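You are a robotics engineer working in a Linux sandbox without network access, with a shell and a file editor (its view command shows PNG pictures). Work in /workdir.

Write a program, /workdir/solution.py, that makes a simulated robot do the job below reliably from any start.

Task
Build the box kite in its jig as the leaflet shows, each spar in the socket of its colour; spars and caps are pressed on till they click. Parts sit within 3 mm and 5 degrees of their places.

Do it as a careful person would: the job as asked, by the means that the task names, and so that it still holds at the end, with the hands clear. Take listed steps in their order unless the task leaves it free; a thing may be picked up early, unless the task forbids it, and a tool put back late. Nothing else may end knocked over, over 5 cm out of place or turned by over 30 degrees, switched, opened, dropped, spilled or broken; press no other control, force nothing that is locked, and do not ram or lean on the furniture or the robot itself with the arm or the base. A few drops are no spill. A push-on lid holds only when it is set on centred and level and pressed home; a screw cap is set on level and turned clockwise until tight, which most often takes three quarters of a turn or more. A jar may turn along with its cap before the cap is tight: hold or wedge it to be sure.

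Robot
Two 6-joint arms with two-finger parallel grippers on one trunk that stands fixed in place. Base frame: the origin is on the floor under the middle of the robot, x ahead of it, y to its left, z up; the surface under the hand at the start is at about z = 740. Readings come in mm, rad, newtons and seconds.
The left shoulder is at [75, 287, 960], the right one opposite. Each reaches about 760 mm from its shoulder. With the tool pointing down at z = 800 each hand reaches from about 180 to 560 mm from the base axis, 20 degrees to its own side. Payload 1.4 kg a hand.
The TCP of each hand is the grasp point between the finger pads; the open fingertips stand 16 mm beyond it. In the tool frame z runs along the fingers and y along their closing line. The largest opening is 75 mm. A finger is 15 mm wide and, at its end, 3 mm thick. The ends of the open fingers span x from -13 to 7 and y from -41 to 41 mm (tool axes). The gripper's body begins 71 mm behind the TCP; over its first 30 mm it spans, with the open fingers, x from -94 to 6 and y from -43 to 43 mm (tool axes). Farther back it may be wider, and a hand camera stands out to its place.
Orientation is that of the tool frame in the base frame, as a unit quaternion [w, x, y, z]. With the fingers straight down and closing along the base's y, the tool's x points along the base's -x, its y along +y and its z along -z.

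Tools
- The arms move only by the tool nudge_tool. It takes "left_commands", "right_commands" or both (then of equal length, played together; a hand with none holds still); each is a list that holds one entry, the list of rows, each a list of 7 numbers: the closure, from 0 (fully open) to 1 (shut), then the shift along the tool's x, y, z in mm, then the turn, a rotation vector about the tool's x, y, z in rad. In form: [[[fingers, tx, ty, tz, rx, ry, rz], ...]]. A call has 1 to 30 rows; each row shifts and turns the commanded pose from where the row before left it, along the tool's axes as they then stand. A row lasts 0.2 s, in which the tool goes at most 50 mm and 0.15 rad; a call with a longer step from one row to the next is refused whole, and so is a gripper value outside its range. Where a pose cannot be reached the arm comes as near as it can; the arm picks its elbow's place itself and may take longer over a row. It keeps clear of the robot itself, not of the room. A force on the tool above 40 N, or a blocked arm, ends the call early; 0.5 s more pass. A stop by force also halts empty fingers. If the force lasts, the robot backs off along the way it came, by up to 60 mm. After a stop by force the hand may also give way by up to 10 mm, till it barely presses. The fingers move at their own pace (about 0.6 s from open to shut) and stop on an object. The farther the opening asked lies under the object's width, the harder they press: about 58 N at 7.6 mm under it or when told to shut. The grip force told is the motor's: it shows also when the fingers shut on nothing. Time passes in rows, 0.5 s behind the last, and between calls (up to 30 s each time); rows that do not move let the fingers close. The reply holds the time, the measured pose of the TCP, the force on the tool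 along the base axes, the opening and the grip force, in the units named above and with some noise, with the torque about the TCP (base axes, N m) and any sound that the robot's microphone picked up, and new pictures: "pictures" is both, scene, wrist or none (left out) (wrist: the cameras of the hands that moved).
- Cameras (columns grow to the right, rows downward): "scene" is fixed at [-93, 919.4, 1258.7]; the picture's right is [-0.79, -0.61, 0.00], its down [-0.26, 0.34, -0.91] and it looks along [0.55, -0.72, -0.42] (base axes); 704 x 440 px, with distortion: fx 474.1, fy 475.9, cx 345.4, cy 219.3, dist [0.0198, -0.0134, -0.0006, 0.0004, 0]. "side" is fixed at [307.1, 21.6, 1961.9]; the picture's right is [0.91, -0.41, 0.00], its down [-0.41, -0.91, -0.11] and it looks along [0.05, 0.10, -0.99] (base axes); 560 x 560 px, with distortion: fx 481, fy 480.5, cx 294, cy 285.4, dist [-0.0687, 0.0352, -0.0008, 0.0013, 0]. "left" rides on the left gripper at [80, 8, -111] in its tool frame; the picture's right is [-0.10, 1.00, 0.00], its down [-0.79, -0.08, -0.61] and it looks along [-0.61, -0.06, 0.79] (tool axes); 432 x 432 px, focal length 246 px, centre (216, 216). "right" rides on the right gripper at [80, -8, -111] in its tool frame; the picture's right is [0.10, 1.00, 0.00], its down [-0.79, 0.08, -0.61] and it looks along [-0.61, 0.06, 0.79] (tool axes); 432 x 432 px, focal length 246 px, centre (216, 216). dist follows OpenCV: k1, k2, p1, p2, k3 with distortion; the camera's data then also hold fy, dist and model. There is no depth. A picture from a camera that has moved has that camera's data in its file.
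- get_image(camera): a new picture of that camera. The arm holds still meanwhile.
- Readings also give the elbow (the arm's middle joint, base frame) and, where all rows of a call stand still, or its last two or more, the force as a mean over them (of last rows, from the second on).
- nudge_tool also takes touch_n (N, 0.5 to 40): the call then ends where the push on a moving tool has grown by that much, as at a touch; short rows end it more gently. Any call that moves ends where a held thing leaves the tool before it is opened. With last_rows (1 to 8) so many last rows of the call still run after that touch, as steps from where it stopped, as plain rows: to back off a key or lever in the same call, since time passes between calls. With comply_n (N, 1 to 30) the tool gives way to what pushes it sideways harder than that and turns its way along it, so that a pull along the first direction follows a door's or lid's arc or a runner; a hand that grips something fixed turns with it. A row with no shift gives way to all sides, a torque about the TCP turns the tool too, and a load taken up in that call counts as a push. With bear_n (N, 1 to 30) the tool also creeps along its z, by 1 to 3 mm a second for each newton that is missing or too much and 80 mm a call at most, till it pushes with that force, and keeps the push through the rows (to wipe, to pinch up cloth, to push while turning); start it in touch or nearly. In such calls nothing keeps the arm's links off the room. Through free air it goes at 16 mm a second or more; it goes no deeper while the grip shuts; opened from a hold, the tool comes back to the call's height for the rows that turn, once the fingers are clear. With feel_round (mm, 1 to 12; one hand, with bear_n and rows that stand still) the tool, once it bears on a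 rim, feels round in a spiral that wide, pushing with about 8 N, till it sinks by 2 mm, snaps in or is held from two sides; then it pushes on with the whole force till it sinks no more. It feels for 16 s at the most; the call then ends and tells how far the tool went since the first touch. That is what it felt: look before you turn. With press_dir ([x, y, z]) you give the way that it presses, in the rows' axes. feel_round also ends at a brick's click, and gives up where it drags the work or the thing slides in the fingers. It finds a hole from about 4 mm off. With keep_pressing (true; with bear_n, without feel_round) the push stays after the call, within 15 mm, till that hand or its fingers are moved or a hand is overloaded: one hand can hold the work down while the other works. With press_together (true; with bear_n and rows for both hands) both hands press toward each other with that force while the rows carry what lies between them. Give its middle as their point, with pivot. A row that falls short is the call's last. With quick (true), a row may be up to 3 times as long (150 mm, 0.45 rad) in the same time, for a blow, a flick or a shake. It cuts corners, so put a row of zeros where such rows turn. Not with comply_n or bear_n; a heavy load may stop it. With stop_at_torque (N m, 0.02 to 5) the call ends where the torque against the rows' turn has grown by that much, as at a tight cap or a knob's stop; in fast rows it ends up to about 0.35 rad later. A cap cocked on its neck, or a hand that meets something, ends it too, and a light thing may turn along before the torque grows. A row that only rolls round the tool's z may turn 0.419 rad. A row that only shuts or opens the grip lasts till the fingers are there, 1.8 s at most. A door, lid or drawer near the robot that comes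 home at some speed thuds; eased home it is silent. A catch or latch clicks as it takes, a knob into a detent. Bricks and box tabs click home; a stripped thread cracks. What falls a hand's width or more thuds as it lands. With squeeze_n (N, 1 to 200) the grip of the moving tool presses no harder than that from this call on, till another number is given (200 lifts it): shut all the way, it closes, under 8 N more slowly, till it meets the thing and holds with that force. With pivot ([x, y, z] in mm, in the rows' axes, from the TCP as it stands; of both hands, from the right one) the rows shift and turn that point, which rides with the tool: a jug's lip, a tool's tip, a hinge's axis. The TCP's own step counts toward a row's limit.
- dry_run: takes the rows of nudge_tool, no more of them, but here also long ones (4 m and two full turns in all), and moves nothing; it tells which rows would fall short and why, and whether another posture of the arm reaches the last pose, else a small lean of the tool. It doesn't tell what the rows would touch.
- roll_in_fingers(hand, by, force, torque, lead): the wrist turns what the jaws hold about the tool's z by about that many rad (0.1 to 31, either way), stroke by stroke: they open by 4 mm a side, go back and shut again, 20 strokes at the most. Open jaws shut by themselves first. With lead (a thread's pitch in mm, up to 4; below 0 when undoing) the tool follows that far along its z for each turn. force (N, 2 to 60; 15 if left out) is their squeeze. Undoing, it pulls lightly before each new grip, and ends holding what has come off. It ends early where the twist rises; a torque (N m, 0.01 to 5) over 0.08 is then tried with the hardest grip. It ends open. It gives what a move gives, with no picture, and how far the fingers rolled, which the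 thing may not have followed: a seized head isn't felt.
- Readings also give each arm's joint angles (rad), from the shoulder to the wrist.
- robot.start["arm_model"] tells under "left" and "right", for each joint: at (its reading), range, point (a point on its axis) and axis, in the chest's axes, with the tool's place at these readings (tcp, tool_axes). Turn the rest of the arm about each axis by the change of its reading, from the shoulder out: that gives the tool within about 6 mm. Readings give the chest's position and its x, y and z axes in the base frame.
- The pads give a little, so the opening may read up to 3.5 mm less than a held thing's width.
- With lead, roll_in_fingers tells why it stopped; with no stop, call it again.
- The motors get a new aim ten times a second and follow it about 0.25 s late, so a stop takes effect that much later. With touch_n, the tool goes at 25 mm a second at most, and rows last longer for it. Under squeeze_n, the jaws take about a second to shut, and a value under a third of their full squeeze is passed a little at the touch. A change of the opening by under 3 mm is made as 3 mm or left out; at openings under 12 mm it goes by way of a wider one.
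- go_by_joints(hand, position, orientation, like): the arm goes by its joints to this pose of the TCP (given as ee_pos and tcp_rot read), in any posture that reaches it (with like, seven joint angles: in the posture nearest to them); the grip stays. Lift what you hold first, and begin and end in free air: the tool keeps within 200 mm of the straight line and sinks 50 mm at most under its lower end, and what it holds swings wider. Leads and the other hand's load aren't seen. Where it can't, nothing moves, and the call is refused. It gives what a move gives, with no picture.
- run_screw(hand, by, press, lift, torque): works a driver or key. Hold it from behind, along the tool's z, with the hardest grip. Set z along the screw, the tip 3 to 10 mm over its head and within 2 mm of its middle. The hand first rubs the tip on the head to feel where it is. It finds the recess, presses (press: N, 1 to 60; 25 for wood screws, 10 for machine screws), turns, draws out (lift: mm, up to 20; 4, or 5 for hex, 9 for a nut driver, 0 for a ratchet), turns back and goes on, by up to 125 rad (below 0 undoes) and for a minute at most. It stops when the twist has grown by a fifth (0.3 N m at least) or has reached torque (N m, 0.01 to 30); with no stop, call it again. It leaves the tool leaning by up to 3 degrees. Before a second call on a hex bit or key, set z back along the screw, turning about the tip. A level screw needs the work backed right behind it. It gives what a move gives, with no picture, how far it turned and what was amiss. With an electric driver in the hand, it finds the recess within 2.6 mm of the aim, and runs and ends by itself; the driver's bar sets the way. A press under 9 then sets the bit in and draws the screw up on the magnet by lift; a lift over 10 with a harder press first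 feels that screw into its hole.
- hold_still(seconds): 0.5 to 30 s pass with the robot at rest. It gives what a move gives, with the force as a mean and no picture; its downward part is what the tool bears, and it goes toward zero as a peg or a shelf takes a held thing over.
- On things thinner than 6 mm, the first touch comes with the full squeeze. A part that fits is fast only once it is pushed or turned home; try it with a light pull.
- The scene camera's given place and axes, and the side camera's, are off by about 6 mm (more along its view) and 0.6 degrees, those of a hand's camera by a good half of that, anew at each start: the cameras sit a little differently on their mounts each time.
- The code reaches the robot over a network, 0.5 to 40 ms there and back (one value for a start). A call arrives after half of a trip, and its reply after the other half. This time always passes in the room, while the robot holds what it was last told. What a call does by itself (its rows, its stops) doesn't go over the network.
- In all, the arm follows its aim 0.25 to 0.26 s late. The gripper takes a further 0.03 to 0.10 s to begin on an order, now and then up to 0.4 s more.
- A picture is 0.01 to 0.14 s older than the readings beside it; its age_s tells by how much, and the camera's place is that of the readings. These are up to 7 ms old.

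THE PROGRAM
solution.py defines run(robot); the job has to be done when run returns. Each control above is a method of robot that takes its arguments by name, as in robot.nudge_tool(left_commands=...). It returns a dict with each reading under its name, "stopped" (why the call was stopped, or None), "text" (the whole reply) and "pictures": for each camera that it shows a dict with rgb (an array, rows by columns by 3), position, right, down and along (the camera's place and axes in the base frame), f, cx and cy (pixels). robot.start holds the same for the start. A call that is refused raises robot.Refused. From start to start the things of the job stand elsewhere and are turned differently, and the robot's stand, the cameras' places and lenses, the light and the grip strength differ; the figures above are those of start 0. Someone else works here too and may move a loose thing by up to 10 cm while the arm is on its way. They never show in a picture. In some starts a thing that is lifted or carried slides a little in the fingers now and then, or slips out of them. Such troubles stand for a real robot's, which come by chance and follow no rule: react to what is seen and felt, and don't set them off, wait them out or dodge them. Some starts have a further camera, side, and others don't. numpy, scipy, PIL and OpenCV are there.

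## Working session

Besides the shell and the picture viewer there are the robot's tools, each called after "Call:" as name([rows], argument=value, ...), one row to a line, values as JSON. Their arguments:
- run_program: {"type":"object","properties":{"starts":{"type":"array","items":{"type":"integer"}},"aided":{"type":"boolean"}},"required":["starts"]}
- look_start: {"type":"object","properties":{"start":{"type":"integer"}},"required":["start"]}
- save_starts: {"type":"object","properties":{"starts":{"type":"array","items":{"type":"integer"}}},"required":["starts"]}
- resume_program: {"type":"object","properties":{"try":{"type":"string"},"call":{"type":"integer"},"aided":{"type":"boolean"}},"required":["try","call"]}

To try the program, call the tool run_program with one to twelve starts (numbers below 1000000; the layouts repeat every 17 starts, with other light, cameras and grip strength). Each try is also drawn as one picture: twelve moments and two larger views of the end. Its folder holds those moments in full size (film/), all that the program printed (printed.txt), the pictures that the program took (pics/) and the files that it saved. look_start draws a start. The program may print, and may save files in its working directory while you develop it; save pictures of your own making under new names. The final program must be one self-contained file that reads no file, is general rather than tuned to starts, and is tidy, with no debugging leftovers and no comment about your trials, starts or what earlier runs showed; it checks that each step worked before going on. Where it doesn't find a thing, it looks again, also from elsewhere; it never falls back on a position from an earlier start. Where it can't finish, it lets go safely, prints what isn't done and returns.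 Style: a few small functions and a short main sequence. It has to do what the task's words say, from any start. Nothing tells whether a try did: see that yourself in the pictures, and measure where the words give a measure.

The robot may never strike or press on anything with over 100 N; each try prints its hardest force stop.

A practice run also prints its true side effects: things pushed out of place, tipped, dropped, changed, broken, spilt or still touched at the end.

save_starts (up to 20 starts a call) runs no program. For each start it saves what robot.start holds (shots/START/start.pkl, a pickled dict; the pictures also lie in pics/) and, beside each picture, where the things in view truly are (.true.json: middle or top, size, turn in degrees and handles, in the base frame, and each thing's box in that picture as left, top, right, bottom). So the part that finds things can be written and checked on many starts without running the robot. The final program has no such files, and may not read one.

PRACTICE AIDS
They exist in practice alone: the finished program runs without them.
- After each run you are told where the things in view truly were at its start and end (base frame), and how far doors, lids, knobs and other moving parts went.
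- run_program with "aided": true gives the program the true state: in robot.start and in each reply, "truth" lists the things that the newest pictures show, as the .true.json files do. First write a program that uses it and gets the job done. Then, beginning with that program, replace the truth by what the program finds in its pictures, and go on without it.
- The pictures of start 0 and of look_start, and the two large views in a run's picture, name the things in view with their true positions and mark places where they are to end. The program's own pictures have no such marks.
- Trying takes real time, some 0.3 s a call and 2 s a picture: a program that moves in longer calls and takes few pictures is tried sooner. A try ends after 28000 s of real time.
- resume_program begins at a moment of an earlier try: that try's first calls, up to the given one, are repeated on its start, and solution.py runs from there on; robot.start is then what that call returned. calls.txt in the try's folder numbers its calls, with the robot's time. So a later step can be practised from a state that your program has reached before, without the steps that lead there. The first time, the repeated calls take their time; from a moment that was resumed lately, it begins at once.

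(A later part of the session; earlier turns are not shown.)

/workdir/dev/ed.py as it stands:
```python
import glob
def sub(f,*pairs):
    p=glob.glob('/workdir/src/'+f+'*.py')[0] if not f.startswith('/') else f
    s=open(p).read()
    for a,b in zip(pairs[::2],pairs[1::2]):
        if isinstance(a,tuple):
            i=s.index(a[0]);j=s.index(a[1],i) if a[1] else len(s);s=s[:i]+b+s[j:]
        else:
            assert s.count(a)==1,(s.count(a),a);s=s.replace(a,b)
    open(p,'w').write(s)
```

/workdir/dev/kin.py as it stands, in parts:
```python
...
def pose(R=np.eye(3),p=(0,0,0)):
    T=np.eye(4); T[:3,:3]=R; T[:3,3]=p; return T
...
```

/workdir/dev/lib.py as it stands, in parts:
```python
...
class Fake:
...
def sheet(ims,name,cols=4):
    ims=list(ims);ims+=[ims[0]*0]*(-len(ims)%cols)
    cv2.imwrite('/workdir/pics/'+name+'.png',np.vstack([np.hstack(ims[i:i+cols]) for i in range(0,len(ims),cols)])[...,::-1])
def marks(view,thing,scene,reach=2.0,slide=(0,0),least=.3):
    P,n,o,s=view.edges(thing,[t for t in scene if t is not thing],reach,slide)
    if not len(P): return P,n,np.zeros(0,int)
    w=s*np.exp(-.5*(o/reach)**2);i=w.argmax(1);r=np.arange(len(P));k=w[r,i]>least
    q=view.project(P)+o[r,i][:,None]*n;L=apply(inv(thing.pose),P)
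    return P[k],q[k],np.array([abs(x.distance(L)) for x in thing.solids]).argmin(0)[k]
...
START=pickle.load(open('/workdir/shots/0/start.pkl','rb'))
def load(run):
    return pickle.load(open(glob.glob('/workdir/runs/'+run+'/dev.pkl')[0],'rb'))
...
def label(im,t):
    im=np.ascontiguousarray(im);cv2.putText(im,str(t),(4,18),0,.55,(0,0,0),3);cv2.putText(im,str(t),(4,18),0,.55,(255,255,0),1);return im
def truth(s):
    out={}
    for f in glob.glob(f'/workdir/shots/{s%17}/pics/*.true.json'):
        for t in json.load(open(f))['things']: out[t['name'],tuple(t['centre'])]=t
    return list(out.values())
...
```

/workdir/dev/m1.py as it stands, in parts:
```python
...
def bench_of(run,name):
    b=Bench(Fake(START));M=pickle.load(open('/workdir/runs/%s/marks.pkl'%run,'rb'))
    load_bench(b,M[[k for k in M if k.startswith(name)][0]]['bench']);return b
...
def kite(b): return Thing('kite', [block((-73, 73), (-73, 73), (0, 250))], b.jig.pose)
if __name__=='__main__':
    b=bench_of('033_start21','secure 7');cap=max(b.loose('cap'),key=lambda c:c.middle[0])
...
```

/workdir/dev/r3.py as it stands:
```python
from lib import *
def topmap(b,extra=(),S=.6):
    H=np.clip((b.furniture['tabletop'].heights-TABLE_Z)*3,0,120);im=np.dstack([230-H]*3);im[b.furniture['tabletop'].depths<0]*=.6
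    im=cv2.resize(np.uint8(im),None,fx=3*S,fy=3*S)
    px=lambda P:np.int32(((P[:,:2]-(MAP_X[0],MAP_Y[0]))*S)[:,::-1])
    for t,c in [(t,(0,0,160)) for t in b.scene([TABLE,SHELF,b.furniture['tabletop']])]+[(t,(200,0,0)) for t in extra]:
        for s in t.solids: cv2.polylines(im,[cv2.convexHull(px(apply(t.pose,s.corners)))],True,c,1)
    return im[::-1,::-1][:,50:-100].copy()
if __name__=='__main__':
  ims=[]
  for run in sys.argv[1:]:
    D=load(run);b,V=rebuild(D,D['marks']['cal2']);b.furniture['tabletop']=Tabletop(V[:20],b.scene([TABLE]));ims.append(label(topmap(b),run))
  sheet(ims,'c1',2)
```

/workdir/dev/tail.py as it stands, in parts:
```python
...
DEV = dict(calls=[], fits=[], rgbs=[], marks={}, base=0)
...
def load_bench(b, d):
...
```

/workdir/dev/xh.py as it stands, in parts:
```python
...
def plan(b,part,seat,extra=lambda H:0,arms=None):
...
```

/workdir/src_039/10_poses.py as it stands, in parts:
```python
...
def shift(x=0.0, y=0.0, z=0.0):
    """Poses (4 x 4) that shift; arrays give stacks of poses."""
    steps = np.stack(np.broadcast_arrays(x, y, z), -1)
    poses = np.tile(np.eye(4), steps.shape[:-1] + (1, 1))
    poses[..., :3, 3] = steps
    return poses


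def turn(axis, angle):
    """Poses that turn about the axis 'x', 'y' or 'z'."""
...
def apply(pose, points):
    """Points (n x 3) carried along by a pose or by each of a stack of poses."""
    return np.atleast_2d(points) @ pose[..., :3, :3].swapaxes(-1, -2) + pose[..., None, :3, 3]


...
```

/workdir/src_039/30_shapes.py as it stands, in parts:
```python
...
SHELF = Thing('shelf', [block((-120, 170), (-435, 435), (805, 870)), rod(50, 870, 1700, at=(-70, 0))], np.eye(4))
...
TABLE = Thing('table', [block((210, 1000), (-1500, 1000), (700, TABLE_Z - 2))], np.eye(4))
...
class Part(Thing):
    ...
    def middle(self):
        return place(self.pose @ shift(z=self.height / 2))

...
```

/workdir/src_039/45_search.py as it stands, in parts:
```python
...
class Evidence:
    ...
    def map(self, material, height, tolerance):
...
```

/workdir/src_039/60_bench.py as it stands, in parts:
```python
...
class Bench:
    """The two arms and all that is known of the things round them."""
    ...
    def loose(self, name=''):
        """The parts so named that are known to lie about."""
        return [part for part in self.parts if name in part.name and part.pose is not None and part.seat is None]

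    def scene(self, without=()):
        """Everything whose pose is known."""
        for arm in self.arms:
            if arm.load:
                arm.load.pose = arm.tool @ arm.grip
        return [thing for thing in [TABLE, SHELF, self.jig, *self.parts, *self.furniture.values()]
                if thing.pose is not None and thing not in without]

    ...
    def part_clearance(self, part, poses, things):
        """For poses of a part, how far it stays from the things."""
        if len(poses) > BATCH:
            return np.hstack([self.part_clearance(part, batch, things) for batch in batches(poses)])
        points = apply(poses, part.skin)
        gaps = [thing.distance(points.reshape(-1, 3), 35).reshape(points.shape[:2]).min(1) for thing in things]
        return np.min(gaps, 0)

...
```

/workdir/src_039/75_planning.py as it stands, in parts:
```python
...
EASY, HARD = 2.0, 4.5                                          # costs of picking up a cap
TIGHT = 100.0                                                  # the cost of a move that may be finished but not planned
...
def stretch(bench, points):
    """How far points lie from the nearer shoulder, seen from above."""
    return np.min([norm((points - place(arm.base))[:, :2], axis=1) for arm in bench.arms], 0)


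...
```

```bash
cd /workdir; grep -n "find\|secure\|rake\|relocate\|MARK\|trying\|gone" runs/039_start89/log.txt | cut -c1-220; echo; grep -n "find cap\|secure cap\|rake\|relocate\|MARK\|trouble\|gone" runs/038_start72/log.txt | cut -c1-220 | head -50
```

```text
3:  find red cell 1 [(0.67, [343, 284, 778])]
4:  find yellow cell 1 [(0.73, [556, 237, 777])]
5:  find red spar 3 [(0.62, [550, -136, 876]), (0.17, [375, -495, 878])]
6:  find blue spar 30 [(0.55, [537, -178, 876]), (0.36, [405, 452, 748])]
7:  find green spar 5 [(0.6, [563, -95, 877]), (0.19, [373, -456, 879])]
8:  find yellow spar 1 [(0.64, [524, -220, 876])]
9:  find cross 1 [(0.78, [429, 488, 748])]
10:  find tube 5 [(0.89, [393, -259, 780]), (0.87, [397, -171, 780]), (0.84, [395, -215, 780]), (0.82, [399, -127, 780]), (0.53, [532, -367, 779])]
11:  find cap 5 [(0.89, [761, -46, 750]), (0.89, [661, -201, 747]), (0.89, [338, 14, 749]), (0.77, [275, -178, 750]), (0.0, [379, 411, 749])]
14:MARK cal2 call 90 wall 245 cpu 32
15:  secure cap [761. -47. 751.] 100.0 100.0
16:  rake red cell 69 29
17:  rake yellow cell 57 15
18:  secure cap [761. -47. 751.] 100.0 100.0
19:  rake red cell 81 28
20:  rake yellow cell 58 18
29:MARK spar 1 call 136 wall 352 cpu 42
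38:MARK spar 2 call 180 wall 422 cpu 45
47:MARK spar 3 call 224 wall 505 cpu 47
56:MARK spar 4 call 266 wall 576 cpu 49
57:  secure cap [761. -47. 751.] 100.0 100.0
58:  rake red cell 82 33
59:  rake yellow cell 59 19
60:  secure cap [761. -47. 751.] 100.0 100.0
61:  rake red cell 65 23
62:  rake yellow cell 55 21
71:MARK red cell 5 call 327 wall 709 cpu 61
72:  secure cap [761. -47. 751.] 100.0 100.0
73:  rake yellow cell 61 27
74:  secure cap [761. -47. 751.] 100.0 100.0
75:  rake yellow cell 68 21
83:MARK tube 6 call 374 wall 811 cpu 71
91:MARK tube 7 call 420 wall 907 cpu 74
99:MARK tube 8 call 469 wall 1003 cpu 76
107:MARK tube 9 call 515 wall 1094 cpu 78
108:  secure cap [761. -47. 751.] 100.0 100.0
109:  rake yellow cell 68 24
110:  secure cap [761. -47. 751.] 100.0 100.0
111:  rake yellow cell 67 21
119:MARK yellow cell 10 call 564 wall 1204 cpu 87
120:  secure cap [761. -47. 751.] 100.0 100.0
121:  secure cap [761. -47. 751.] 100.0 100.0
129:MARK cross 11 call 607 wall 1287 cpu 98
130:relocate cap right 0.58 [ 275. -178.  750.]
137:MARK cap 12 call 643 wall 1344 cpu 104
146:MARK cap 13 call 688 wall 1520 cpu 106
147:relocate cap right 0.95 [337.  14. 749.]
149:trying again: the cap is not seen in its place
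150:  find cap 1 [(0.87, [338, 14, 748])]
151:relocate cap right 1.39 [ 657. -209.  748.]
153:trying again: the cap lies otherwise than it seemed
154:relocate cap left 1.57 [338.  14. 748.]
161:MARK cap 14 call 793 wall 1684 cpu 117
170:MARK cap 15 call 837 wall 1854 cpu 119
171:relocate cap right 3.23 [ 657. -210.  748.]
178:MARK cap 16 call 875 wall 1909 cpu 120
187:MARK cap 17 call 916 wall 2065 cpu 122
188:trying again: no cap is within reach
207:MARK end call 964 wall 2119 cpu 123

11:  find cap 4 [(0.91, [662, -203, 748]), (0.91, [338, 14, 749]), (0.89, [762, -45, 750]), (0.87, [276, -178, 750])]
14:MARK cal2 call 87 wall 209 cpu 27
15:  secure cap [ 661. -204.  749.] 3.7 2.4
16:  secure cap [763. -46. 750.] 100.0 100.0
17:  rake red cell 50 13
18:  rake yellow cell 55 18
19:  secure cap [ 661. -204.  749.] 3.7 2.4
20:  secure cap [763. -46. 750.] 100.0 100.0
21:  rake red cell 61 20
22:  rake yellow cell 60 15
31:MARK spar 1 call 131 wall 321 cpu 37
41:MARK spar 2 call 175 wall 404 cpu 40
50:MARK spar 3 call 221 wall 491 cpu 42
60:MARK spar 4 call 262 wall 566 cpu 44
61:  secure cap [ 661. -204.  749.] 2.4 2.4
62:relocate cap right 2.44 [ 661. -204.  749.]
64:trouble: the cap lies otherwise than it seemed
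65:  secure cap [ 657. -211.  748.] 3.6 3.6
66:relocate cap right 3.58 [ 657. -211.  748.]
73:MARK secure 5 call 309 wall 650 cpu 50
74:  secure cap [763. -46. 750.] 100.0 100.0
75:  rake red cell 1096 157
76:  rake yellow cell 1083 151
77:rake red cell right 8.29
79:7.1 8.2   at [ 7.3 -3.7 -0.9  0.5  0.5 -0.4] trouble: the red cell did not come as it should
81:  secure cap [763. -47. 750.] 100.0 100.0
82:  rake red cell 1051 132
83:  rake yellow cell 1096 153
84:rake red cell right 5.04
96:MARK secure 6 call 425 wall 840 cpu 57
97:  find cap 2 [(0.91, [703, -259, 749]), (0.0, [337, 15, 749])]
98:  secure cap [ 703. -259.  749.] 3.1 3.1
99:relocate cap right 3.06 [ 703. -259.  749.]
101:trouble: the cap lies otherwise than it seemed
102:  secure cap [ 703. -258.  748.] 3.4 3.4
103:relocate cap right 3.35 [ 703. -258.  748.]
110:MARK secure 7 call 514 wall 968 cpu 67
118:MARK red cell 8 call 563 wall 1065 cpu 69
126:MARK tube 9 call 610 wall 1184 cpu 84
134:MARK tube 10 call 661 wall 1303 cpu 87
142:MARK tube 11 call 708 wall 1411 cpu 90
150:MARK tube 12 call 755 wall 1507 cpu 92
158:MARK yellow cell 13 call 800 wall 1625 cpu 106
166:MARK cross 14 call 845 wall 1719 cpu 121
177:MARK cap 15 call 905 wall 1959 cpu 123
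186:MARK cap 16 call 954 wall 2130 cpu 125
187:relocate cap right 0.59 [ 275. -178.  750.]
193:MARK cap 17 call 997 wall 2208 cpu 132
202:MARK cap 18 call 1044 wall 2371 cpu 134
203:relocate cap right 1.02 [338.  14. 748.]
```

```bash
cd /workdir/dev; ls -lt *.py | head -30; cat s1.py | head -60; cat r4.py | head -40; nproc; sed -n 140,170p ../runs/039_start89/log.txt | cut -c1-200
```

```text
-rw-r--r-- 1 agent agent 4917 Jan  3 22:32 tail.py
-rw-r--r-- 1 agent agent 1322 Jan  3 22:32 n10.py
-rw-r--r-- 1 agent agent 1377 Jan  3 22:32 n9.py
-rw-r--r-- 1 agent agent 1017 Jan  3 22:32 n8.py
-rw-r--r-- 1 agent agent  736 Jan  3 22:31 n7.py
-rw-r--r-- 1 agent agent 1636 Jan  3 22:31 n6.py
-rw-r--r-- 1 agent agent 1130 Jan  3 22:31 n5.py
-rw-r--r-- 1 agent agent  608 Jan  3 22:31 n4.py
-rw-r--r-- 1 agent agent  749 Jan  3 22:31 n3.py
-rw-r--r-- 1 agent agent  352 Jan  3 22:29 n2.py
-rw-r--r-- 1 agent agent  434 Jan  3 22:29 n1.py
-rw-r--r-- 1 agent agent  997 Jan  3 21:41 m5.py
-rw-r--r-- 1 agent agent 1416 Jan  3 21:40 q1.py
-rw-r--r-- 1 agent agent  572 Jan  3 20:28 m4.py
-rw-r--r-- 1 agent agent 3879 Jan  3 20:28 lib.py
-rw-r--r-- 1 agent agent 1069 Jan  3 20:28 e9.py
-rw-r--r-- 1 agent agent 2460 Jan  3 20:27 e8.py
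-rw-r--r-- 1 agent agent  512 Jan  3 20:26 m3.py
-rw-r--r-- 1 agent agent  749 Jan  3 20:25 m2.py
-rw-r--r-- 1 agent agent 5581 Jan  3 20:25 e7.py
-rw-r--r-- 1 agent agent 1227 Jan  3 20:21 m1.py
-rw-r--r-- 1 agent agent 6293 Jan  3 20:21 e6.py
-rw-r--r-- 1 agent agent  261 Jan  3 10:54 x11.py
-rw-r--r-- 1 agent agent  844 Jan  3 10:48 s1.py
-rw-r--r-- 1 agent agent 4707 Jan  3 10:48 e5.py
-rw-r--r-- 1 agent agent 1647 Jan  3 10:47 e4.py
-rw-r--r-- 1 agent agent 1217 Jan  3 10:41 r2.py
-rw-r--r-- 1 agent agent 3308 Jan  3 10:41 e3.py
-rw-r--r-- 1 agent agent  933 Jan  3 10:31 r4.py
-rw-r--r-- 1 agent agent  780 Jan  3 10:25 r3.py
# replay sight_load fits with the multi-start
from lib import *
for run in sys.argv[1:]:
    D=load(run)
    for f in D['fits']:
        if f['who']!='sight_load': continue
        b,V=rebuild(D,f);arm=next(a for a in b.arms if a.load);part=arm.load;b.scene()
        sc=b.scene();dd=[(part, arm.tool, (3, 1.5, 3, 0.015, 0.04 + 2 / part.height * (part.kind not in FRAMES), 0.015))]
        S=[];t=time.time()
        def imp(): fit(dd,V,sc,reach=10,slack=1.0);S.append((part.support,part.sighted,norm(place(part.pose)-place(f['out'][0][0]))))
        best_fit(part,slides_in_hand(arm),imp);S=np.array(S);far=S[:,2]>3
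        print(run,f['bench']['call'],part.name,'old %.2f new %.2f'%(f['out'][0][1],part.support),'d %.1f'%norm(place(part.pose)-place(f['out'][0][0])),'rival %.2f'%(S[far,0].max() if far.any() else 0),'t %.1f'%(time.time()-t))
from r3 import *
ims=[];S=1.2
for run in sys.argv[1:]:
    D=load(run);b,V=rebuild(D,D['marks']['cal2']);b.furniture['tabletop']=Tabletop(V[:20],b.scene([TABLE]))
    for p in b.parts[:4]: p.seat=shift(*CORNERS[p.colour],-17.5);p.pose=b.jig.pose@p.seat
    cap=max(b.loose('cap'),key=lambda c:c.middle[0]);im=topmap(b,S=S);H,W=im.shape[:2]
    for c in b.loose('cap'): c.pose=None
    for x in range(580,760,15):
        for y in range(-400,60,25):
            cs=[]
            for yaw in (0,np.pi/2):
                cap.pose=shift(x,y,748.5)@turn('z',yaw+np.arctan2(y+300,x-60))@turn('y',np.pi/2)@shift(z=-10.5)
                p=any_pick(b,[cap],b.scene());cs.append(p.cost if p else 99)
            u,v=W+100-int((y-MAP_Y[0])*S),H-int((x-MAP_X[0])*S)
            cv2.putText(im,''.join('%d'%min(c,9) if c<50 else '-' for c in cs),(u-9,v+4),0,.4,(200,0,0),1)
    ims.append(im[150:650,650:1450])
sheet(ims,'c'+sys.argv[1][-1],1)
2
3.0 1.2   at [-0.6  1.   1.  -0.  -0.3 -0.1] gap 14.8 [-0.6  0.7  0.5 -0.1 -0.2 -0.1] 0 1 -0 0 1 lifted 14.8
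  sight 3 grip [-1.1  0.1  0.4 -0.   2.1  0.1] 0.7 62 kite [ 2.4 -0.1  0.  -0.1 -0.   1. ] 0.5 1244 rel [-2.4 -0.8 20.8  0.2  2.2 -1.1] true ([535.0, -2.0, 1041.0], 1, -138.0)
1.3 0.5   in [ -0.1  -0.2 -11. ]
  down [-0.1 -0.2  1. ]
  [683] heard: snap
  push 15 True [-2.3 -0.4 -7.9] [-2.0, -1.3, 16.8] 14.8
MARK cap 13 call 688 wall 1520 cpu 106
relocate cap right 0.95 [337.  14. 749.]
  relook 3 [ 0.6  1.2 -0.4] [-0.4  3.3 -3.9] 0.59 92 [ 0.5  1.7 -0.5] 0.28 36
trying again: the cap is not seen in its place
  find cap 1 [(0.87, [338, 14, 748])]
relocate cap right 1.39 [ 657. -209.  748.]
  relook 3 [ 2.8 -5.9 -3.4] [-30.6 -26.9  -5. ] 0.86 96 [ 2.9 -6.  -3.6] 0.64 32
trying again: the cap lies otherwise than it seemed
relocate cap left 1.57 [338.  14. 748.]
  relook 3 [-0.4  0.8  1.3] [ 1.2  3.  -2.7] 0.83 88 [-0.8  1.   1.1] 0.7 36
  unturned [3.6  2.11]
0.2   at [ 0.1  0.1  0.1 -0.2 -0.1 -0.1] gap 20.8 [ 0.   0.3 -0.  -0.2 -0.1 -0.1] 0 3 1 0 1 lifted 20.8
  better 800 2.05 1.36 [468.3 404.3   0.    0.    0.   62. ] [-10.5   0.  748.7   0.   90.    0. ]
1.0   lowered [-1.9  0.2  0.2]
  inspect 3 0.81 [466.5 404.4 748.1] [87. 63.] ([469.0, 402.0, 748.0], 87, -118.0)
MARK cap 14 call 793 wall 1684 cpu 117
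cap left -3.13 [466. 404. 748.] [ 65.   65.  227.5] [-9.  0. 13.] 80.0
  relook 3 [ 0.2 -0.2 -0. ] [-0.3  0.5  0.2] 0.83 94 [ 0.2 -0.2 -0.1] 0.75 34
1.5   at [-0.8 -1.3  0.3  0.1 -0.1 -0.1] gap 15.0 [-1.  -0.4 -0.2  0.1 -0.2  0.4] -0 -0 1 -0 1 lifted 15.0
  sight 3 grip [-0.6 -0.2  0.6 -0.   2.3 -0. ] 0.62 54 kite [-1.4 -0.1 -0.3 -0.2  0.1  0.8] 0.45 1205 rel [ 2.  -0.8 21.6  0.1  2.3 -0.9] true ([535.0, 129.0, 1040.0], 0, 118.0)
0.9   in [ 0.3 -0.9 -9.6]
  down [ 0.3 -0.9  2.4]
  [832] heard: snap
  push 15 True [-0.7 -0.9 -5.8] [-1.9, 0.8, 16.1] 15.0
MARK cap 15 call 837 wall 1854 cpu 119
```

```bash
cd /workdir/dev; python3 - <<'P'
from lib import *
for s in range(17):
    T=truth(s);j=[t['centre'][:2] for t in T if 'foot cross' in t['name']]
    print(s,j,'spars',np.mean([t['centre'][:2] for t in T if 'long spar' in t['name']],0).round(),'tubes',np.mean([t['centre'][:2] for t in T if 'spacer tube' in t['name']],0).round(),'caps',[tuple(map(int,t['centre'][:2])) for t in T if 'end cap' in t['name']])
P
python3 - <<'P'
import glob,re
import numpy as np
for r in ('038','039'):
    A=[];B=[];N=[];miss=0
    for f in glob.glob('/workdir/runs/%s_*/log.txt'%r):
        for l in open(f):
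            m=re.match(r'^((?:\d+\.\d )+)  (at|in) ',l)
            if m: v=list(map(float,m.group(1).split()));(A if m.group(2)=='at' else B).append(v)
    for n,X in (('pick',A),('enter',B)): print(r,n,len(X),'first',np.percentile([v[0] for v in X],[50,90,100]),'last',np.percentile([v[-1] for v in X],[50,90,100]),'n',np.mean([len(v) for v in X]).round(2))
P
```

```text
0 [] spars [ 581. -120.] tubes [ 439. -167.] caps [(261, 37), (298, 88), (366, -19), (258, 141)]
1 [] spars [ 684. -103.] tubes [ 476. -107.] caps [(539, -261), (348, 142), (342, -174), (397, 217)]
2 [] spars [ 590. -103.] tubes [ 368. -170.] caps [(243, -112), (273, 206), (226, 25), (469, -116)]
3 [] spars [ 618. -128.] tubes [ 462. -166.] caps [(304, 131), (301, -290), (218, -191), (328, -250)]
4 [] spars [ 542. -161.] tubes [ 395. -196.] caps [(274, -180), (658, -205), (337, 12), (761, -49)]
5 [] spars [ 636. -100.] tubes [ 440. -197.] caps [(283, -129), (339, 58), (534, -249), (288, 18)]
6 [] spars [ 638. -150.] tubes [ 468. -120.] caps [(683, 168), (531, -145), (522, -235), (333, 24)]
7 [] spars [ 582. -142.] tubes [ 475. -106.] caps [(340, 41), (732, -13), (391, 80), (351, -247)]
8 [] spars [ 526. -204.] tubes [ 427. -188.] caps [(344, -10), (624, 76), (300, -260), (304, -80)]
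9 [] spars [ 494. -254.] tubes [ 346. -194.] caps [(577, -112), (592, -368), (406, -265), (318, -343)]
10 [] spars [ 653. -131.] tubes [ 483. -202.] caps [(404, -169), (379, 1), (722, -280), (348, -191)]
11 [] spars [ 650. -164.] tubes [ 497. -200.] caps [(460, -219), (482, -351), (323, 31), (312, -92)]
12 [] spars [571. -96.] tubes [ 443. -116.] caps [(275, 160), (326, 200), (316, 27), (311, -109)]
13 [] spars [ 518. -149.] tubes [ 396. -183.] caps [(324, -41), (718, -133), (600, -61), (289, -275)]
14 [] spars [ 658. -120.] tubes [ 470. -105.] caps [(683, 187), (574, -26), (458, -243), (342, -131)]
15 [] spars [ 550. -156.] tubes [ 426. -180.] caps [(285, -40), (357, -8), (329, 86), (301, -196)]
16 [] spars [ 598. -155.] tubes [ 417. -215.] caps [(309, 176), (307, -34), (240, 26), (297, -82)]
038 pick 174 first [ 1.6  3.8 16. ] last [ 1.3  2.  16. ] n 1.51
038 enter 154 first [1.2 2.5 7.3] last [0.7 1.  1.8] n 2.26
039 pick 172 first [1.2 2.5 4.1] last [1.  1.7 2.2] n 1.16
039 enter 153 first [0.9 1.9 3.1] last [0.7 1.  1.8] n 1.76
```

```bash
cd /workdir/dev; python3 - <<'P'
from ed import sub
sub('90', "    if later < (EASY if part.kind == 'cap' else TIGHT):\n",
"    if later < TIGHT and (part.kind != 'cap' or (later < EASY and stretch(bench, part.middle) < NEAR)):\n")
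sub('75', "[:, :2], axis=1) for arm in bench.arms], 0)", "[..., :2], axis=-1) for arm in bench.arms], 0)",
"TIGHT = 100.0 ", "NEAR = 560.0                                                   # from a shoulder; caps lying farther are fetched early\nTIGHT = 100.0 ")
P
cat > p1.py <<'P'
# planning-only simulation with random caps:  p1.py first last
import os;os.environ['OMP_NUM_THREADS']=os.environ['OPENBLAS_NUM_THREADS']='1'
import lib,builtins,io
from m1 import *
G=vars(lib);LOG=[]
exec(compile(''.join(l for l in open('/workdir/src/90_main.py') if 'assert' not in l),'90','exec'),G)
G.update(DEV=dict(marks={}),mark=lambda *a:0,st=st,print=lambda *a,**k:LOG.append(' '.join(map(str,a))))
RUNS={int(r.split('start')[1])%17:r[8:] for r in sorted(glob.glob('../runs/03[89]_*'))}
def lying(x,y,yaw,tilt=np.pi/2): return shift(x,y,748.5)@turn('z',yaw)@turn('y',tilt)@shift(z=-10.5)
def pick(b,arm,part,hold): arm.load,arm.grip,part.taken_from=part,inv(hold),part.pose
def put_on(b,arm,seat): p=arm.load;arm.load=None;p.seat,p.pose,p.clicked=seat,b.jig.pose@seat,True
def lay_down(b,arm,pose):
    p=arm.load;arm.load=None;p.pose=pose
    if p.kind=='cap': p.pose=lying(*p.middle[:2],np.arctan2(pose[1,2],pose[0,2]))
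def rake(b,plan,part):
    f,l=plan.seat;loc=apply(inv(l),part.middle)[0];loc[:2]=loc[:2].clip(-55,55)
    part.pose=lying(*apply(l,loc)[0][:2],b.random.uniform(0,6.28));LOG.append('raked to %s'%part.middle.round())
def search(b): raise KeyError('stuck')
G.update(pick=pick,put_on=put_on,confirm=lambda *a:0,lay_down=lay_down,rake=rake,search=search)
def make(seed):
    rs=np.random.default_rng(seed);b=Bench(Fake(START));M=pickle.load(open('/workdir/runs/%s/marks.pkl'%RUNS[seed%17],'rb'));load_bench(b,M['cal2']['bench'])
    if seed<17: return b
    caps=b.loose('cap');jx,jy=b.jig.pose[:2,3]
    for c in caps: c.pose=None
    for c in caps:
        while True:
            x,y=rs.uniform((jx-205,jy-420),(jx+295,jy+150));P=lying(x,y,rs.uniform(0,6.28),np.radians(rs.choice([88,123])))
            if norm([x-75,abs(y)-287,211])<760 and b.part_clearance(c,P[None],b.scene([TABLE,SHELF]))[0]>18: c.pose=P;break
    return b
if __name__=='__main__':
  for seed in eval(sys.argv[1]):
    b=make(seed);LOG.clear();t=time.time();c0=[c.middle[:2].round().astype(int).tolist() for c in b.loose('cap')]
    try: G['build'](b);res='ok'
    except (KeyError,Trouble) as e: res='FAIL %s %s'%(e,[(p.name,p.middle.round().tolist()) for p in b.loose()][:4])
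    open('/tmp/p1_%d.log'%seed,'w').write('\n'.join(LOG))
    builtins.print(seed,seed%17,c0,'rakes',sum(l.startswith('raked') for l in LOG),'moves',sum(l.startswith('reloc') for l in LOG),'%.0fs'%(time.time()-t),res,flush=True)
P
python3 - <<'P'
from p1 import *
for s in range(17):
    b=make(s);print(s,b.jig.pose[:2,3].round(),[round(b.part_clearance(c,c.pose[None],b.scene([TABLE,SHELF,c]))[0]) for c in b.loose('cap')],end='; ')
P
(python3 p1.py "range(17,85,2)" > /tmp/p1a.txt 2>&1 &) ; (python3 p1.py "[4]+list(range(18,85,2))" > /tmp/p1b.txt 2>&1 &); sleep 540; cat /tmp/p1a.txt /tmp/p1b.txt
```

```text
0 [418. 114.] [48, 20, 29, 42]; 1 [519. 110.] [42, 24, 23, 45]; 2 [419.  70.] [34, 83, 50, 56]; 3 [418.  65.] [30, 20, 82, 14]; 4 [469.  68.] [26, 67, 80, 34]; 5 [469.  65.] [31, 53, 58, 32]; 6 [519. 119.] [54, 20, 45, 27]; 7 [518. 113.] [79, 43, 35, 30]; 8 [467.  64.] [35, 28, 54, 24]; 9 [417.  17.] [58, 43, 40, 29]; 10 [521.  67.] [2, 52, 32, 44]; 11 [469.  66.] [1, 47, 6, 62]; 12 [468. 113.] [37, 37, 35, 56]; 13 [468.  66.] [31, 32, 95, 18]; 14 [521. 104.] [38, 28, 41, 36]; 15 [467.  68.] [34, 13, 42, 45]; 16 [421.  61.] [11, 18, 28, 58]; 17 0 [[320, -86], [515, -258], [629, -285], [216, -204]] rakes 0 moves 2 58s ok
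19 2 [[432, -116], [259, 84], [484, -87], [298, 116]] rakes 0 moves 7 66s ok
21 4 [[655, -7], [579, 207], [741, -158], [673, -202]] rakes 1 moves 5 56s ok
23 6 [[661, 64], [640, 185], [641, 8], [320, 171]] rakes 0 moves 3 55s ok
25 8 [[263, -246], [655, -287], [720, -155], [335, -47]] rakes 0 moves 2 45s ok
27 10 [[763, -337], [616, -290], [685, 133], [320, 18]] rakes 0 moves 4 43s ok
29 12 [[288, -18], [629, -280], [746, -182], [659, -215]] rakes 1 moves 4 71s ok
31 14 [[767, -277], [654, -293], [528, -257], [325, 164]] rakes 0 moves 1 42s FAIL 'stuck' [('cap', [767.0, -277.0, 748.0])]
33 16 [[510, -154], [240, -295], [223, 81], [479, -113]] rakes 0 moves 1 44s ok
35 1 [[363, -309], [396, 248], [315, -285], [602, -252]] rakes 0 moves 4 48s ok
4 4 [[275, -178], [761, -47], [661, -201], [337, 14]] rakes 1 moves 4 70s ok
18 1 [[603, -39], [788, -295], [678, -238], [326, -233]] rakes 0 moves 2 36s FAIL 'stuck' [('cap', [788.0, -295.0, 748.0])]
20 3 [[353, -93], [418, -315], [239, 105], [672, -308]] rakes 0 moves 2 61s ok
22 5 [[682, -325], [289, -82], [319, 47], [607, 44]] rakes 0 moves 3 63s ok
24 7 [[356, 116], [714, 36], [671, 111], [676, -199]] rakes 1 moves 3 34s ok
26 9 [[618, -90], [383, 146], [292, -3], [244, -46]] rakes 0 moves 4 77s ok
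28 11 [[289, -166], [745, -158], [590, -35], [755, -115]] rakes 0 moves 1 42s FAIL 'stuck' [('cap', [745.0, -158.0, 748.0]), ('cap', [755.0, -115.0, 748.0])]
30 13 [[654, 141], [585, 161], [562, -300], [351, 118]] rakes 0 moves 3 58s ok
32 15 [[342, -26], [282, -220], [714, -348], [743, -261]] rakes 0 moves 4 65s ok
```

```bash
sleep 570; cat /tmp/p1a.txt /tmp/p1b.txt | wc -l
```

```text
39
```

```bash
sleep 570; cat /tmp/p1a.txt /tmp/p1b.txt | wc -l
```

```text
59
```

```bash
sleep 300; cat /tmp/p1a.txt /tmp/p1b.txt | wc -l; grep -h -v " ok" /tmp/p1a.txt /tmp/p1b.txt; cat /tmp/p1a.txt /tmp/p1b.txt | awk '{for(i=1;i<=NF;i++) if($i=="moves") print $(i+1)}' | sort -n | uniq -c
```

```text
67
31 14 [[767, -277], [654, -293], [528, -257], [325, 164]] rakes 0 moves 1 42s FAIL 'stuck' [('cap', [767.0, -277.0, 748.0])]
41 7 [[737, -108], [610, 249], [695, -217], [708, 260]] rakes 0 moves 3 32s FAIL 'stuck' [('cap', [737.0, -108.0, 748.0])]
49 15 [[760, -62], [729, -28], [657, -330], [684, -213]] rakes 0 moves 3 39s FAIL 'stuck' [('cap', [760.0, -62.0, 748.0]), ('cap', [729.0, -28.0, 748.0])]
51 0 [[684, -131], [414, 259], [684, 25], [515, -174]] rakes 0 moves 2 46s FAIL 'stuck' [('cap', [684.0, 25.0, 748.0])]
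61 10 [[789, -244], [326, -341], [769, -66], [327, -286]] rakes 1 moves 2 47s FAIL 'stuck' [('cap', [769.0, -66.0, 748.0])]
65 14 [[339, -21], [337, -234], [329, 222], [770, -109]] rakes 0 moves 0 55s FAIL 'stuck' [('cap', [770.0, -109.0, 748.0])]
18 1 [[603, -39], [788, -295], [678, -238], [326, -233]] rakes 0 moves 2 36s FAIL 'stuck' [('cap', [788.0, -295.0, 748.0])]
28 11 [[289, -166], [745, -158], [590, -35], [755, -115]] rakes 0 moves 1 42s FAIL 'stuck' [('cap', [745.0, -158.0, 748.0]), ('cap', [755.0, -115.0, 748.0])]
48 14 [[642, 176], [697, 53], [548, -154], [329, -98]] rakes 0 moves 2 51s FAIL 'stuck' [('cap', [697.0, 53.0, 748.0])]
52 1 [[322, -171], [551, -243], [697, -268], [556, -47]] rakes 0 moves 23 93s FAIL too many tries have failed [('cap', [375.0, 43.0, 748.0])]
58 7 [[736, -227], [317, 82], [331, -84], [738, 120]] rakes 1 moves 2 56s FAIL 'stuck' [('cap', [736.0, -227.0, 748.0])]
78 10 [[461, -68], [706, 117], [796, -336], [756, -267]] rakes 0 moves 3 47s FAIL 'stuck' [('cap', [796.0, -336.0, 748.0])]
      1 0
      3 1
     10 2
     21 3
     24 4
      3 5
      2 7
      1 9
      1 13
      1 23
```

```bash
cd /workdir/dev; tail -22 /tmp/p1_52.log | cut -c1-160; grep -h "moves \(7\|9\|13\)" /tmp/p1?.txt; grep "secure\|rake" /tmp/p1_51.log | head -24;  grep "secure\|rake" /tmp/p1_48.log | head -12; cat > p2.py <<'P'
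from p1 import *
from r3 import topmap
ims=[]
for s in map(int,sys.argv[1:]):
    b=make(s);ims.append(label(topmap(b,b.loose('cap'),S=.6)[:,150:660],s))
sheet(ims,'c1',3)
P
python3 p2.py 31 41 49 51 61 65 18 48 58
```

```text
relocate cap right 0.56 [373.  58. 748.]
  better 391 0.89 0.36 [375.9  39.6   0.    0.    0.  144. ] [-10.5   0.  748.    0.   90.    0. ]
relocate cap right 0.56 [376.  40. 748.]
  better 393 0.89 0.36 [369.1  49.5   0.    0.    0.  112.7] [-10.5   0.  748.    0.   90.    0. ]
relocate cap right 0.56 [369.  49. 748.]
  better 384 0.89 0.36 [370.2  44.    0.    0.    0.  140.3] [-10.5   0.  748.    0.   90.    0. ]
relocate cap right 0.56 [370.  44. 748.]
  better 406 0.89 0.36 [370.2  67.3   0.    0.    0.  126.3] [-10.5   0.  748.    0.   90.    0. ]
relocate cap right 0.56 [370.  67. 748.]
  better 411 0.89 0.36 [366.2  44.3   0.    0.    0.  120.6] [-10.5   0.  748.    0.   90.    0. ]
relocate cap right 0.56 [366.  44. 748.]
  better 389 0.89 0.36 [363.   56.1   0.    0.    0.  113.5] [-10.5   0.  748.    0.   90.    0. ]
relocate cap right 0.56 [363.  56. 748.]
  better 397 1.22 0.42 [ 364.8 -263.8    0.    -0.    -0.  -102.7] [-10.5   0.  748.    0.   90.    0. ]
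relocate cap right 0.56 [ 365. -264.  748.]
  better 388 1.93 1.09 [ 359.4 -274.1    0.    -0.    -0.   -96. ] [-10.5   0.  748.    0.   90.    0. ]
relocate cap right 0.56 [ 359. -274.  748.]
  better 397 1.75 0.36 [ 366.1 -261.9    0.     0.     0.    68. ] [-10.5   0.  748.    0.   90.    0. ]
relocate cap right 0.56 [ 366. -262.  748.]
  better 390 0.89 0.36 [ 365.3 -262.5    0.     0.     0.    24.4] [-10.5   0.  748.    0.   90.    0. ]
relocate cap right 0.56 [ 365. -262.  748.]
  better 383 0.89 0.36 [375.1  42.8   0.    0.    0.  124.2] [-10.5   0.  748.    0.   90.    0. ]
19 2 [[432, -116], [259, 84], [484, -87], [298, 116]] rakes 0 moves 7 66s ok
47 13 [[634, 76], [746, -171], [692, -61], [660, -38]] rakes 0 moves 9 66s ok
36 2 [[652, -210], [297, -301], [654, 162], [241, 53]] rakes 0 moves 7 66s ok
56 5 [[627, -345], [536, -220], [541, -125], [497, -56]] rakes 0 moves 13 88s ok
  secure cap [ 684. -131.  748.] 100.0 3.5
  secure cap [684.  25. 748.] 100.0 100.0
  rake red cell 0 0
  rake yellow cell 0 0
  secure cap [ 684. -131.  748.] 100.0 3.5
  secure cap [684.  25. 748.] 100.0 100.0
  rake red cell 0 0
  rake yellow cell 0 0
  secure cap [ 684. -131.  748.] 3.5 3.5
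  secure cap [684.  25. 748.] 100.0 100.0
  rake red cell 0 0
  rake yellow cell 0 0
  secure cap [684.  25. 748.] 100.0 100.0
  rake red cell 0 0
  rake yellow cell 0 0
  secure cap [684.  25. 748.] 100.0 100.0
  rake yellow cell 0 0
  secure cap [684.  25. 748.] 100.0 100.0
  rake yellow cell 0 0
  secure cap [684.  25. 748.] 100.0 100.0
  rake yellow cell 0 0
  secure cap [684.  25. 748.] 100.0 100.0
  rake yellow cell 0 0
  secure cap [684.  25. 748.] 100.0 100.0
  secure cap [642. 176. 748.] 2.1 7.4
  secure cap [697.  53. 748.] 100.0 100.0
  rake red cell 0 0
  rake yellow cell 0 0
  secure cap [697.  53. 748.] 100.0 100.0
  rake red cell 0 0
  rake yellow cell 0 0
  secure cap [697.  53. 748.] 100.0 100.0
  rake red cell 0 0
  rake yellow cell 0 0
  secure cap [697.  53. 748.] 100.0 100.0
  rake red cell 0 0
```

View /workdir/pics/c1.png

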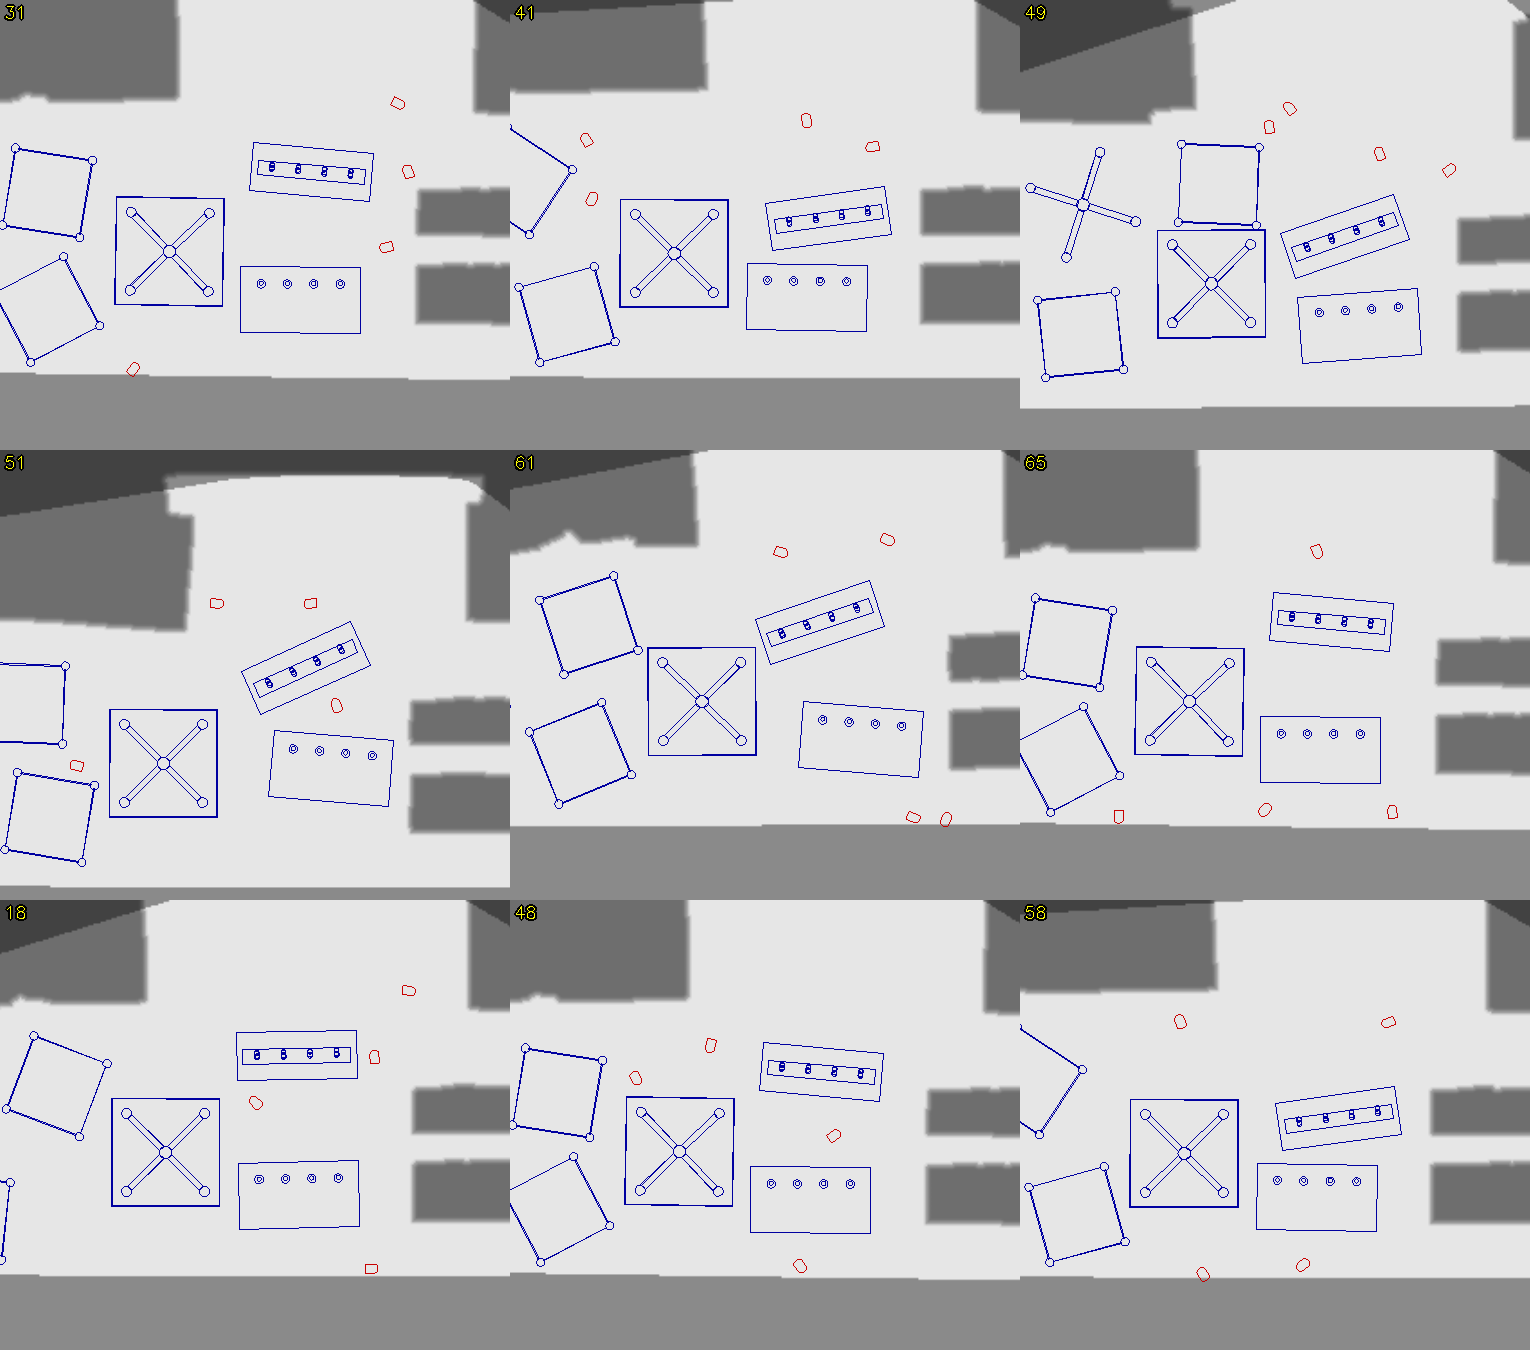

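```bash
cd /workdir/dev; for s in 41 58 31 65 49 18; do echo == $s; grep "secure\|rake" /tmp/p1_$s.log | sed -n '9,20p'; done; head -60 /tmp/p1_52.log | grep -v "^  [rb]" | tail -22; echo; grep -v "^  [rb]" /tmp/p1_56.log | tail -22;  grep -v "^  [rb]" /tmp/p1_47.log | tail -12
```

```text
== 41
  rake red cell 4 0
  rake yellow cell 5 0
  secure cap [ 695. -217.  748.] 3.5 3.5
  secure cap [708. 260. 748.] 100.0 2.2
  secure cap [ 737. -108.  748.] 100.0 100.0
  rake red cell 151 0
  rake yellow cell 170 0
  secure cap [708. 260. 748.] 100.0 2.2
  secure cap [ 737. -108.  748.] 100.0 100.0
  rake red cell 143 0
  rake yellow cell 164 0
  secure cap [708. 260. 748.] 100.0 2.2
== 58
  secure cap [ 736. -227.  748.] 100.0 100.0
  rake red cell 255 0
  rake yellow cell 280 0
  secure cap [734. 268. 748.] 100.0 2.4
  secure cap [734. 268. 748.] 100.0 2.4
  secure cap [ 736. -227.  748.] 100.0 100.0
  rake red cell 280 0
  rake yellow cell 273 0
  secure cap [734. 268. 748.] 100.0 2.4
  secure cap [ 736. -227.  748.] 100.0 100.0
  rake red cell 264 0
  rake yellow cell 240 0
== 31
  rake red cell 0 0
  rake yellow cell 0 0
  secure cap [ 767. -277.  748.] 100.0 100.0
  rake red cell 0 0
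  rake yellow cell 0 0
  secure cap [ 767. -277.  748.] 100.0 100.0
  rake yellow cell 0 0
  secure cap [ 767. -277.  748.] 100.0 100.0
  rake yellow cell 0 0
  secure cap [ 767. -277.  748.] 100.0 100.0
  rake yellow cell 0 0
  secure cap [ 767. -277.  748.] 100.0 100.0
== 65
  rake yellow cell 9 2
  secure cap [ 770. -109.  748.] 100.0 100.0
  rake red cell 13 2
  rake yellow cell 13 5
  secure cap [ 770. -109.  748.] 100.0 100.0
  rake yellow cell 22 8
  secure cap [ 770. -109.  748.] 100.0 100.0
  rake yellow cell 10 1
  secure cap [ 770. -109.  748.] 100.0 100.0
  rake yellow cell 13 3
  secure cap [ 770. -109.  748.] 100.0 100.0
  rake yellow cell 18 1
== 49
  rake yellow cell 0 0
  secure cap [ 684. -213.  748.] 3.1 1.9
  secure cap [729. -28. 748.] 100.0 100.0
  rake red cell 1 0
  rake yellow cell 1 0
  secure cap [760. -62. 748.] 100.0 100.0
  rake red cell 0 0
  rake yellow cell 0 0
  secure cap [ 684. -213.  748.] 1.9 1.9
  secure cap [729. -28. 748.] 100.0 100.0
  rake red cell 3 0
  rake yellow cell 3 0
== 18
  rake yellow cell 0 0
  secure cap [603. -39. 748.] 2.1 1.2
  secure cap [ 788. -295.  748.] 100.0 100.0
  rake red cell 0 0
  rake yellow cell 0 0
  secure cap [603. -39. 748.] 2.1 1.2
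  secure cap [ 788. -295.  748.] 100.0 100.0
  rake red cell 0 0
  rake yellow cell 0 0
  secure cap [603. -39. 748.] 2.1 1.2
  secure cap [ 788. -295.  748.] 100.0 100.0
  rake yellow cell 0 0
  secure cap [ 697. -268.  748.] 2.5 1.6
yellow cell left -4.51 [630. 292. 777.] [  0.   0. 135.] [ 65. -22.  63.] 50.0
  secure cap [ 697. -268.  748.] 2.5 1.6
  secure cap [ 697. -268.  748.] 2.5 1.6
cross left -4.02 [632. 510. 747.] [  0.   0. 210.] [-35.  35.  16.] 30.0
cap right -3.65 [ 366. -265.  748.] [ 65.  -65.  227.5] [-8.  0. 14.] 70.0
cap right -2.15 [ 322. -171.  748.] [-65.   65.  227.5] [-9.  0.  9.] 100.0
relocate cap right 0.72 [ 551. -243.  748.]
cap right -2.36 [ 373. -265.  748.] [-65.  -65.  227.5] [-9.  0. 13.] 80.0
relocate cap right 1.56 [ 697. -268.  748.]
relocate cap right 0.56 [ 549. -215.  748.]
relocate cap right 0.56 [ 366. -264.  748.]
relocate cap right 0.56 [374.  61. 748.]
relocate cap right 0.56 [373.  51. 748.]
relocate cap right 0.56 [369.  53. 748.]
relocate cap right 0.56 [369.  60. 748.]
relocate cap right 0.56 [369.  65. 748.]
relocate cap right 0.56 [364.  51. 748.]
relocate cap right 0.56 [377.  62. 748.]
relocate cap right 0.56 [373.  58. 748.]
relocate cap right 0.56 [376.  40. 748.]
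relocate cap right 0.56 [369.  49. 748.]

red cell left 0.11 [352. 270. 778.] [0. 0. 0.] [ 65. -22.  63.] 40.0
tube left -4.94 [ 432. -131.  780.] [65. 65. 75.] [-7. -1. 53.] 70.0
tube right -4.54 [ 437. -175.  780.] [ 65. -65.  75.] [-6.  3. 54.] 60.0
tube left -3.69 [ 442. -218.  780.] [-65.  65.  75.] [-7.  1. 53.] 70.0
tube left -3.52 [ 447. -262.  780.] [-65. -65.  75.] [-7.  1. 53.] 70.0
yellow cell left -4.27 [536. 265. 778.] [  0.   0. 135.] [22. 65. 63.] 40.0
cross left -3.63 [497. 457. 748.] [  0.   0. 210.] [-24. -24.  16.] 30.0
cap right -3.26 [325. -59. 748.] [ 65.  -65.  227.5] [-8.  0. 16.] 60.0
cap right -2.06 [ 314. -288.  748.] [-65.   65.  227.5] [-8.  0. 14.] 70.0
relocate cap right 0.67 [ 541. -125.  748.]
cap right -2.05 [311. -55. 748.] [-65.  -65.  227.5] [-8.  0. 16.] 60.0
relocate cap right 0.72 [ 536. -220.  748.]
relocate cap right 0.56 [ 515. -175.  748.]
relocate cap right 0.56 [322.  72. 748.]
relocate cap right 0.56 [ 523. -134.  748.]
relocate cap right 0.56 [311.  25. 748.]
relocate cap right 0.56 [ 536. -249.  748.]
relocate cap right 0.56 [313.  74. 748.]
relocate cap right 0.56 [315. 105. 748.]
relocate cap right 0.56 [325. -13. 748.]
relocate cap right 0.56 [ 553. -250.  748.]
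cap right -1.96 [312. -45. 748.] [ 65.   65.  227.5] [-8.  0. 16.] 60.0
tube left -3.41 [ 398. -247.  779.] [-65. -65.  75.] [-7.  4. 53.] 70.0
yellow cell left -4.37 [579. 264. 778.] [  0.   0. 135.] [22. 65. 63.] 40.0
cross left -3.72 [435. 459. 749.] [  0.   0. 210.] [-24.  24.  16.] 25.0
cap right -3.08 [315.  -7. 748.] [ 65.  -65.  227.5] [-9.  0. 13.] 80.0
cap right -1.85 [ 600. -246.  748.] [-65.   65.  227.5] [-9.  0. 13.] 80.0
cap right -1.31 [314.  68. 748.] [-65.  -65.  227.5] [-9.  2. 11.] 90.0
relocate cap right 0.76 [ 487. -298.  748.]
relocate cap right 0.56 [311. 113. 748.]
relocate cap right 0.56 [318.  47. 748.]
relocate cap right 0.56 [312.   8. 748.]
relocate cap right 0.56 [324. -17. 748.]
cap right -2.25 [314.  -5. 748.] [ 65.   65.  227.5] [-8.  0. 16.] 60.0
```

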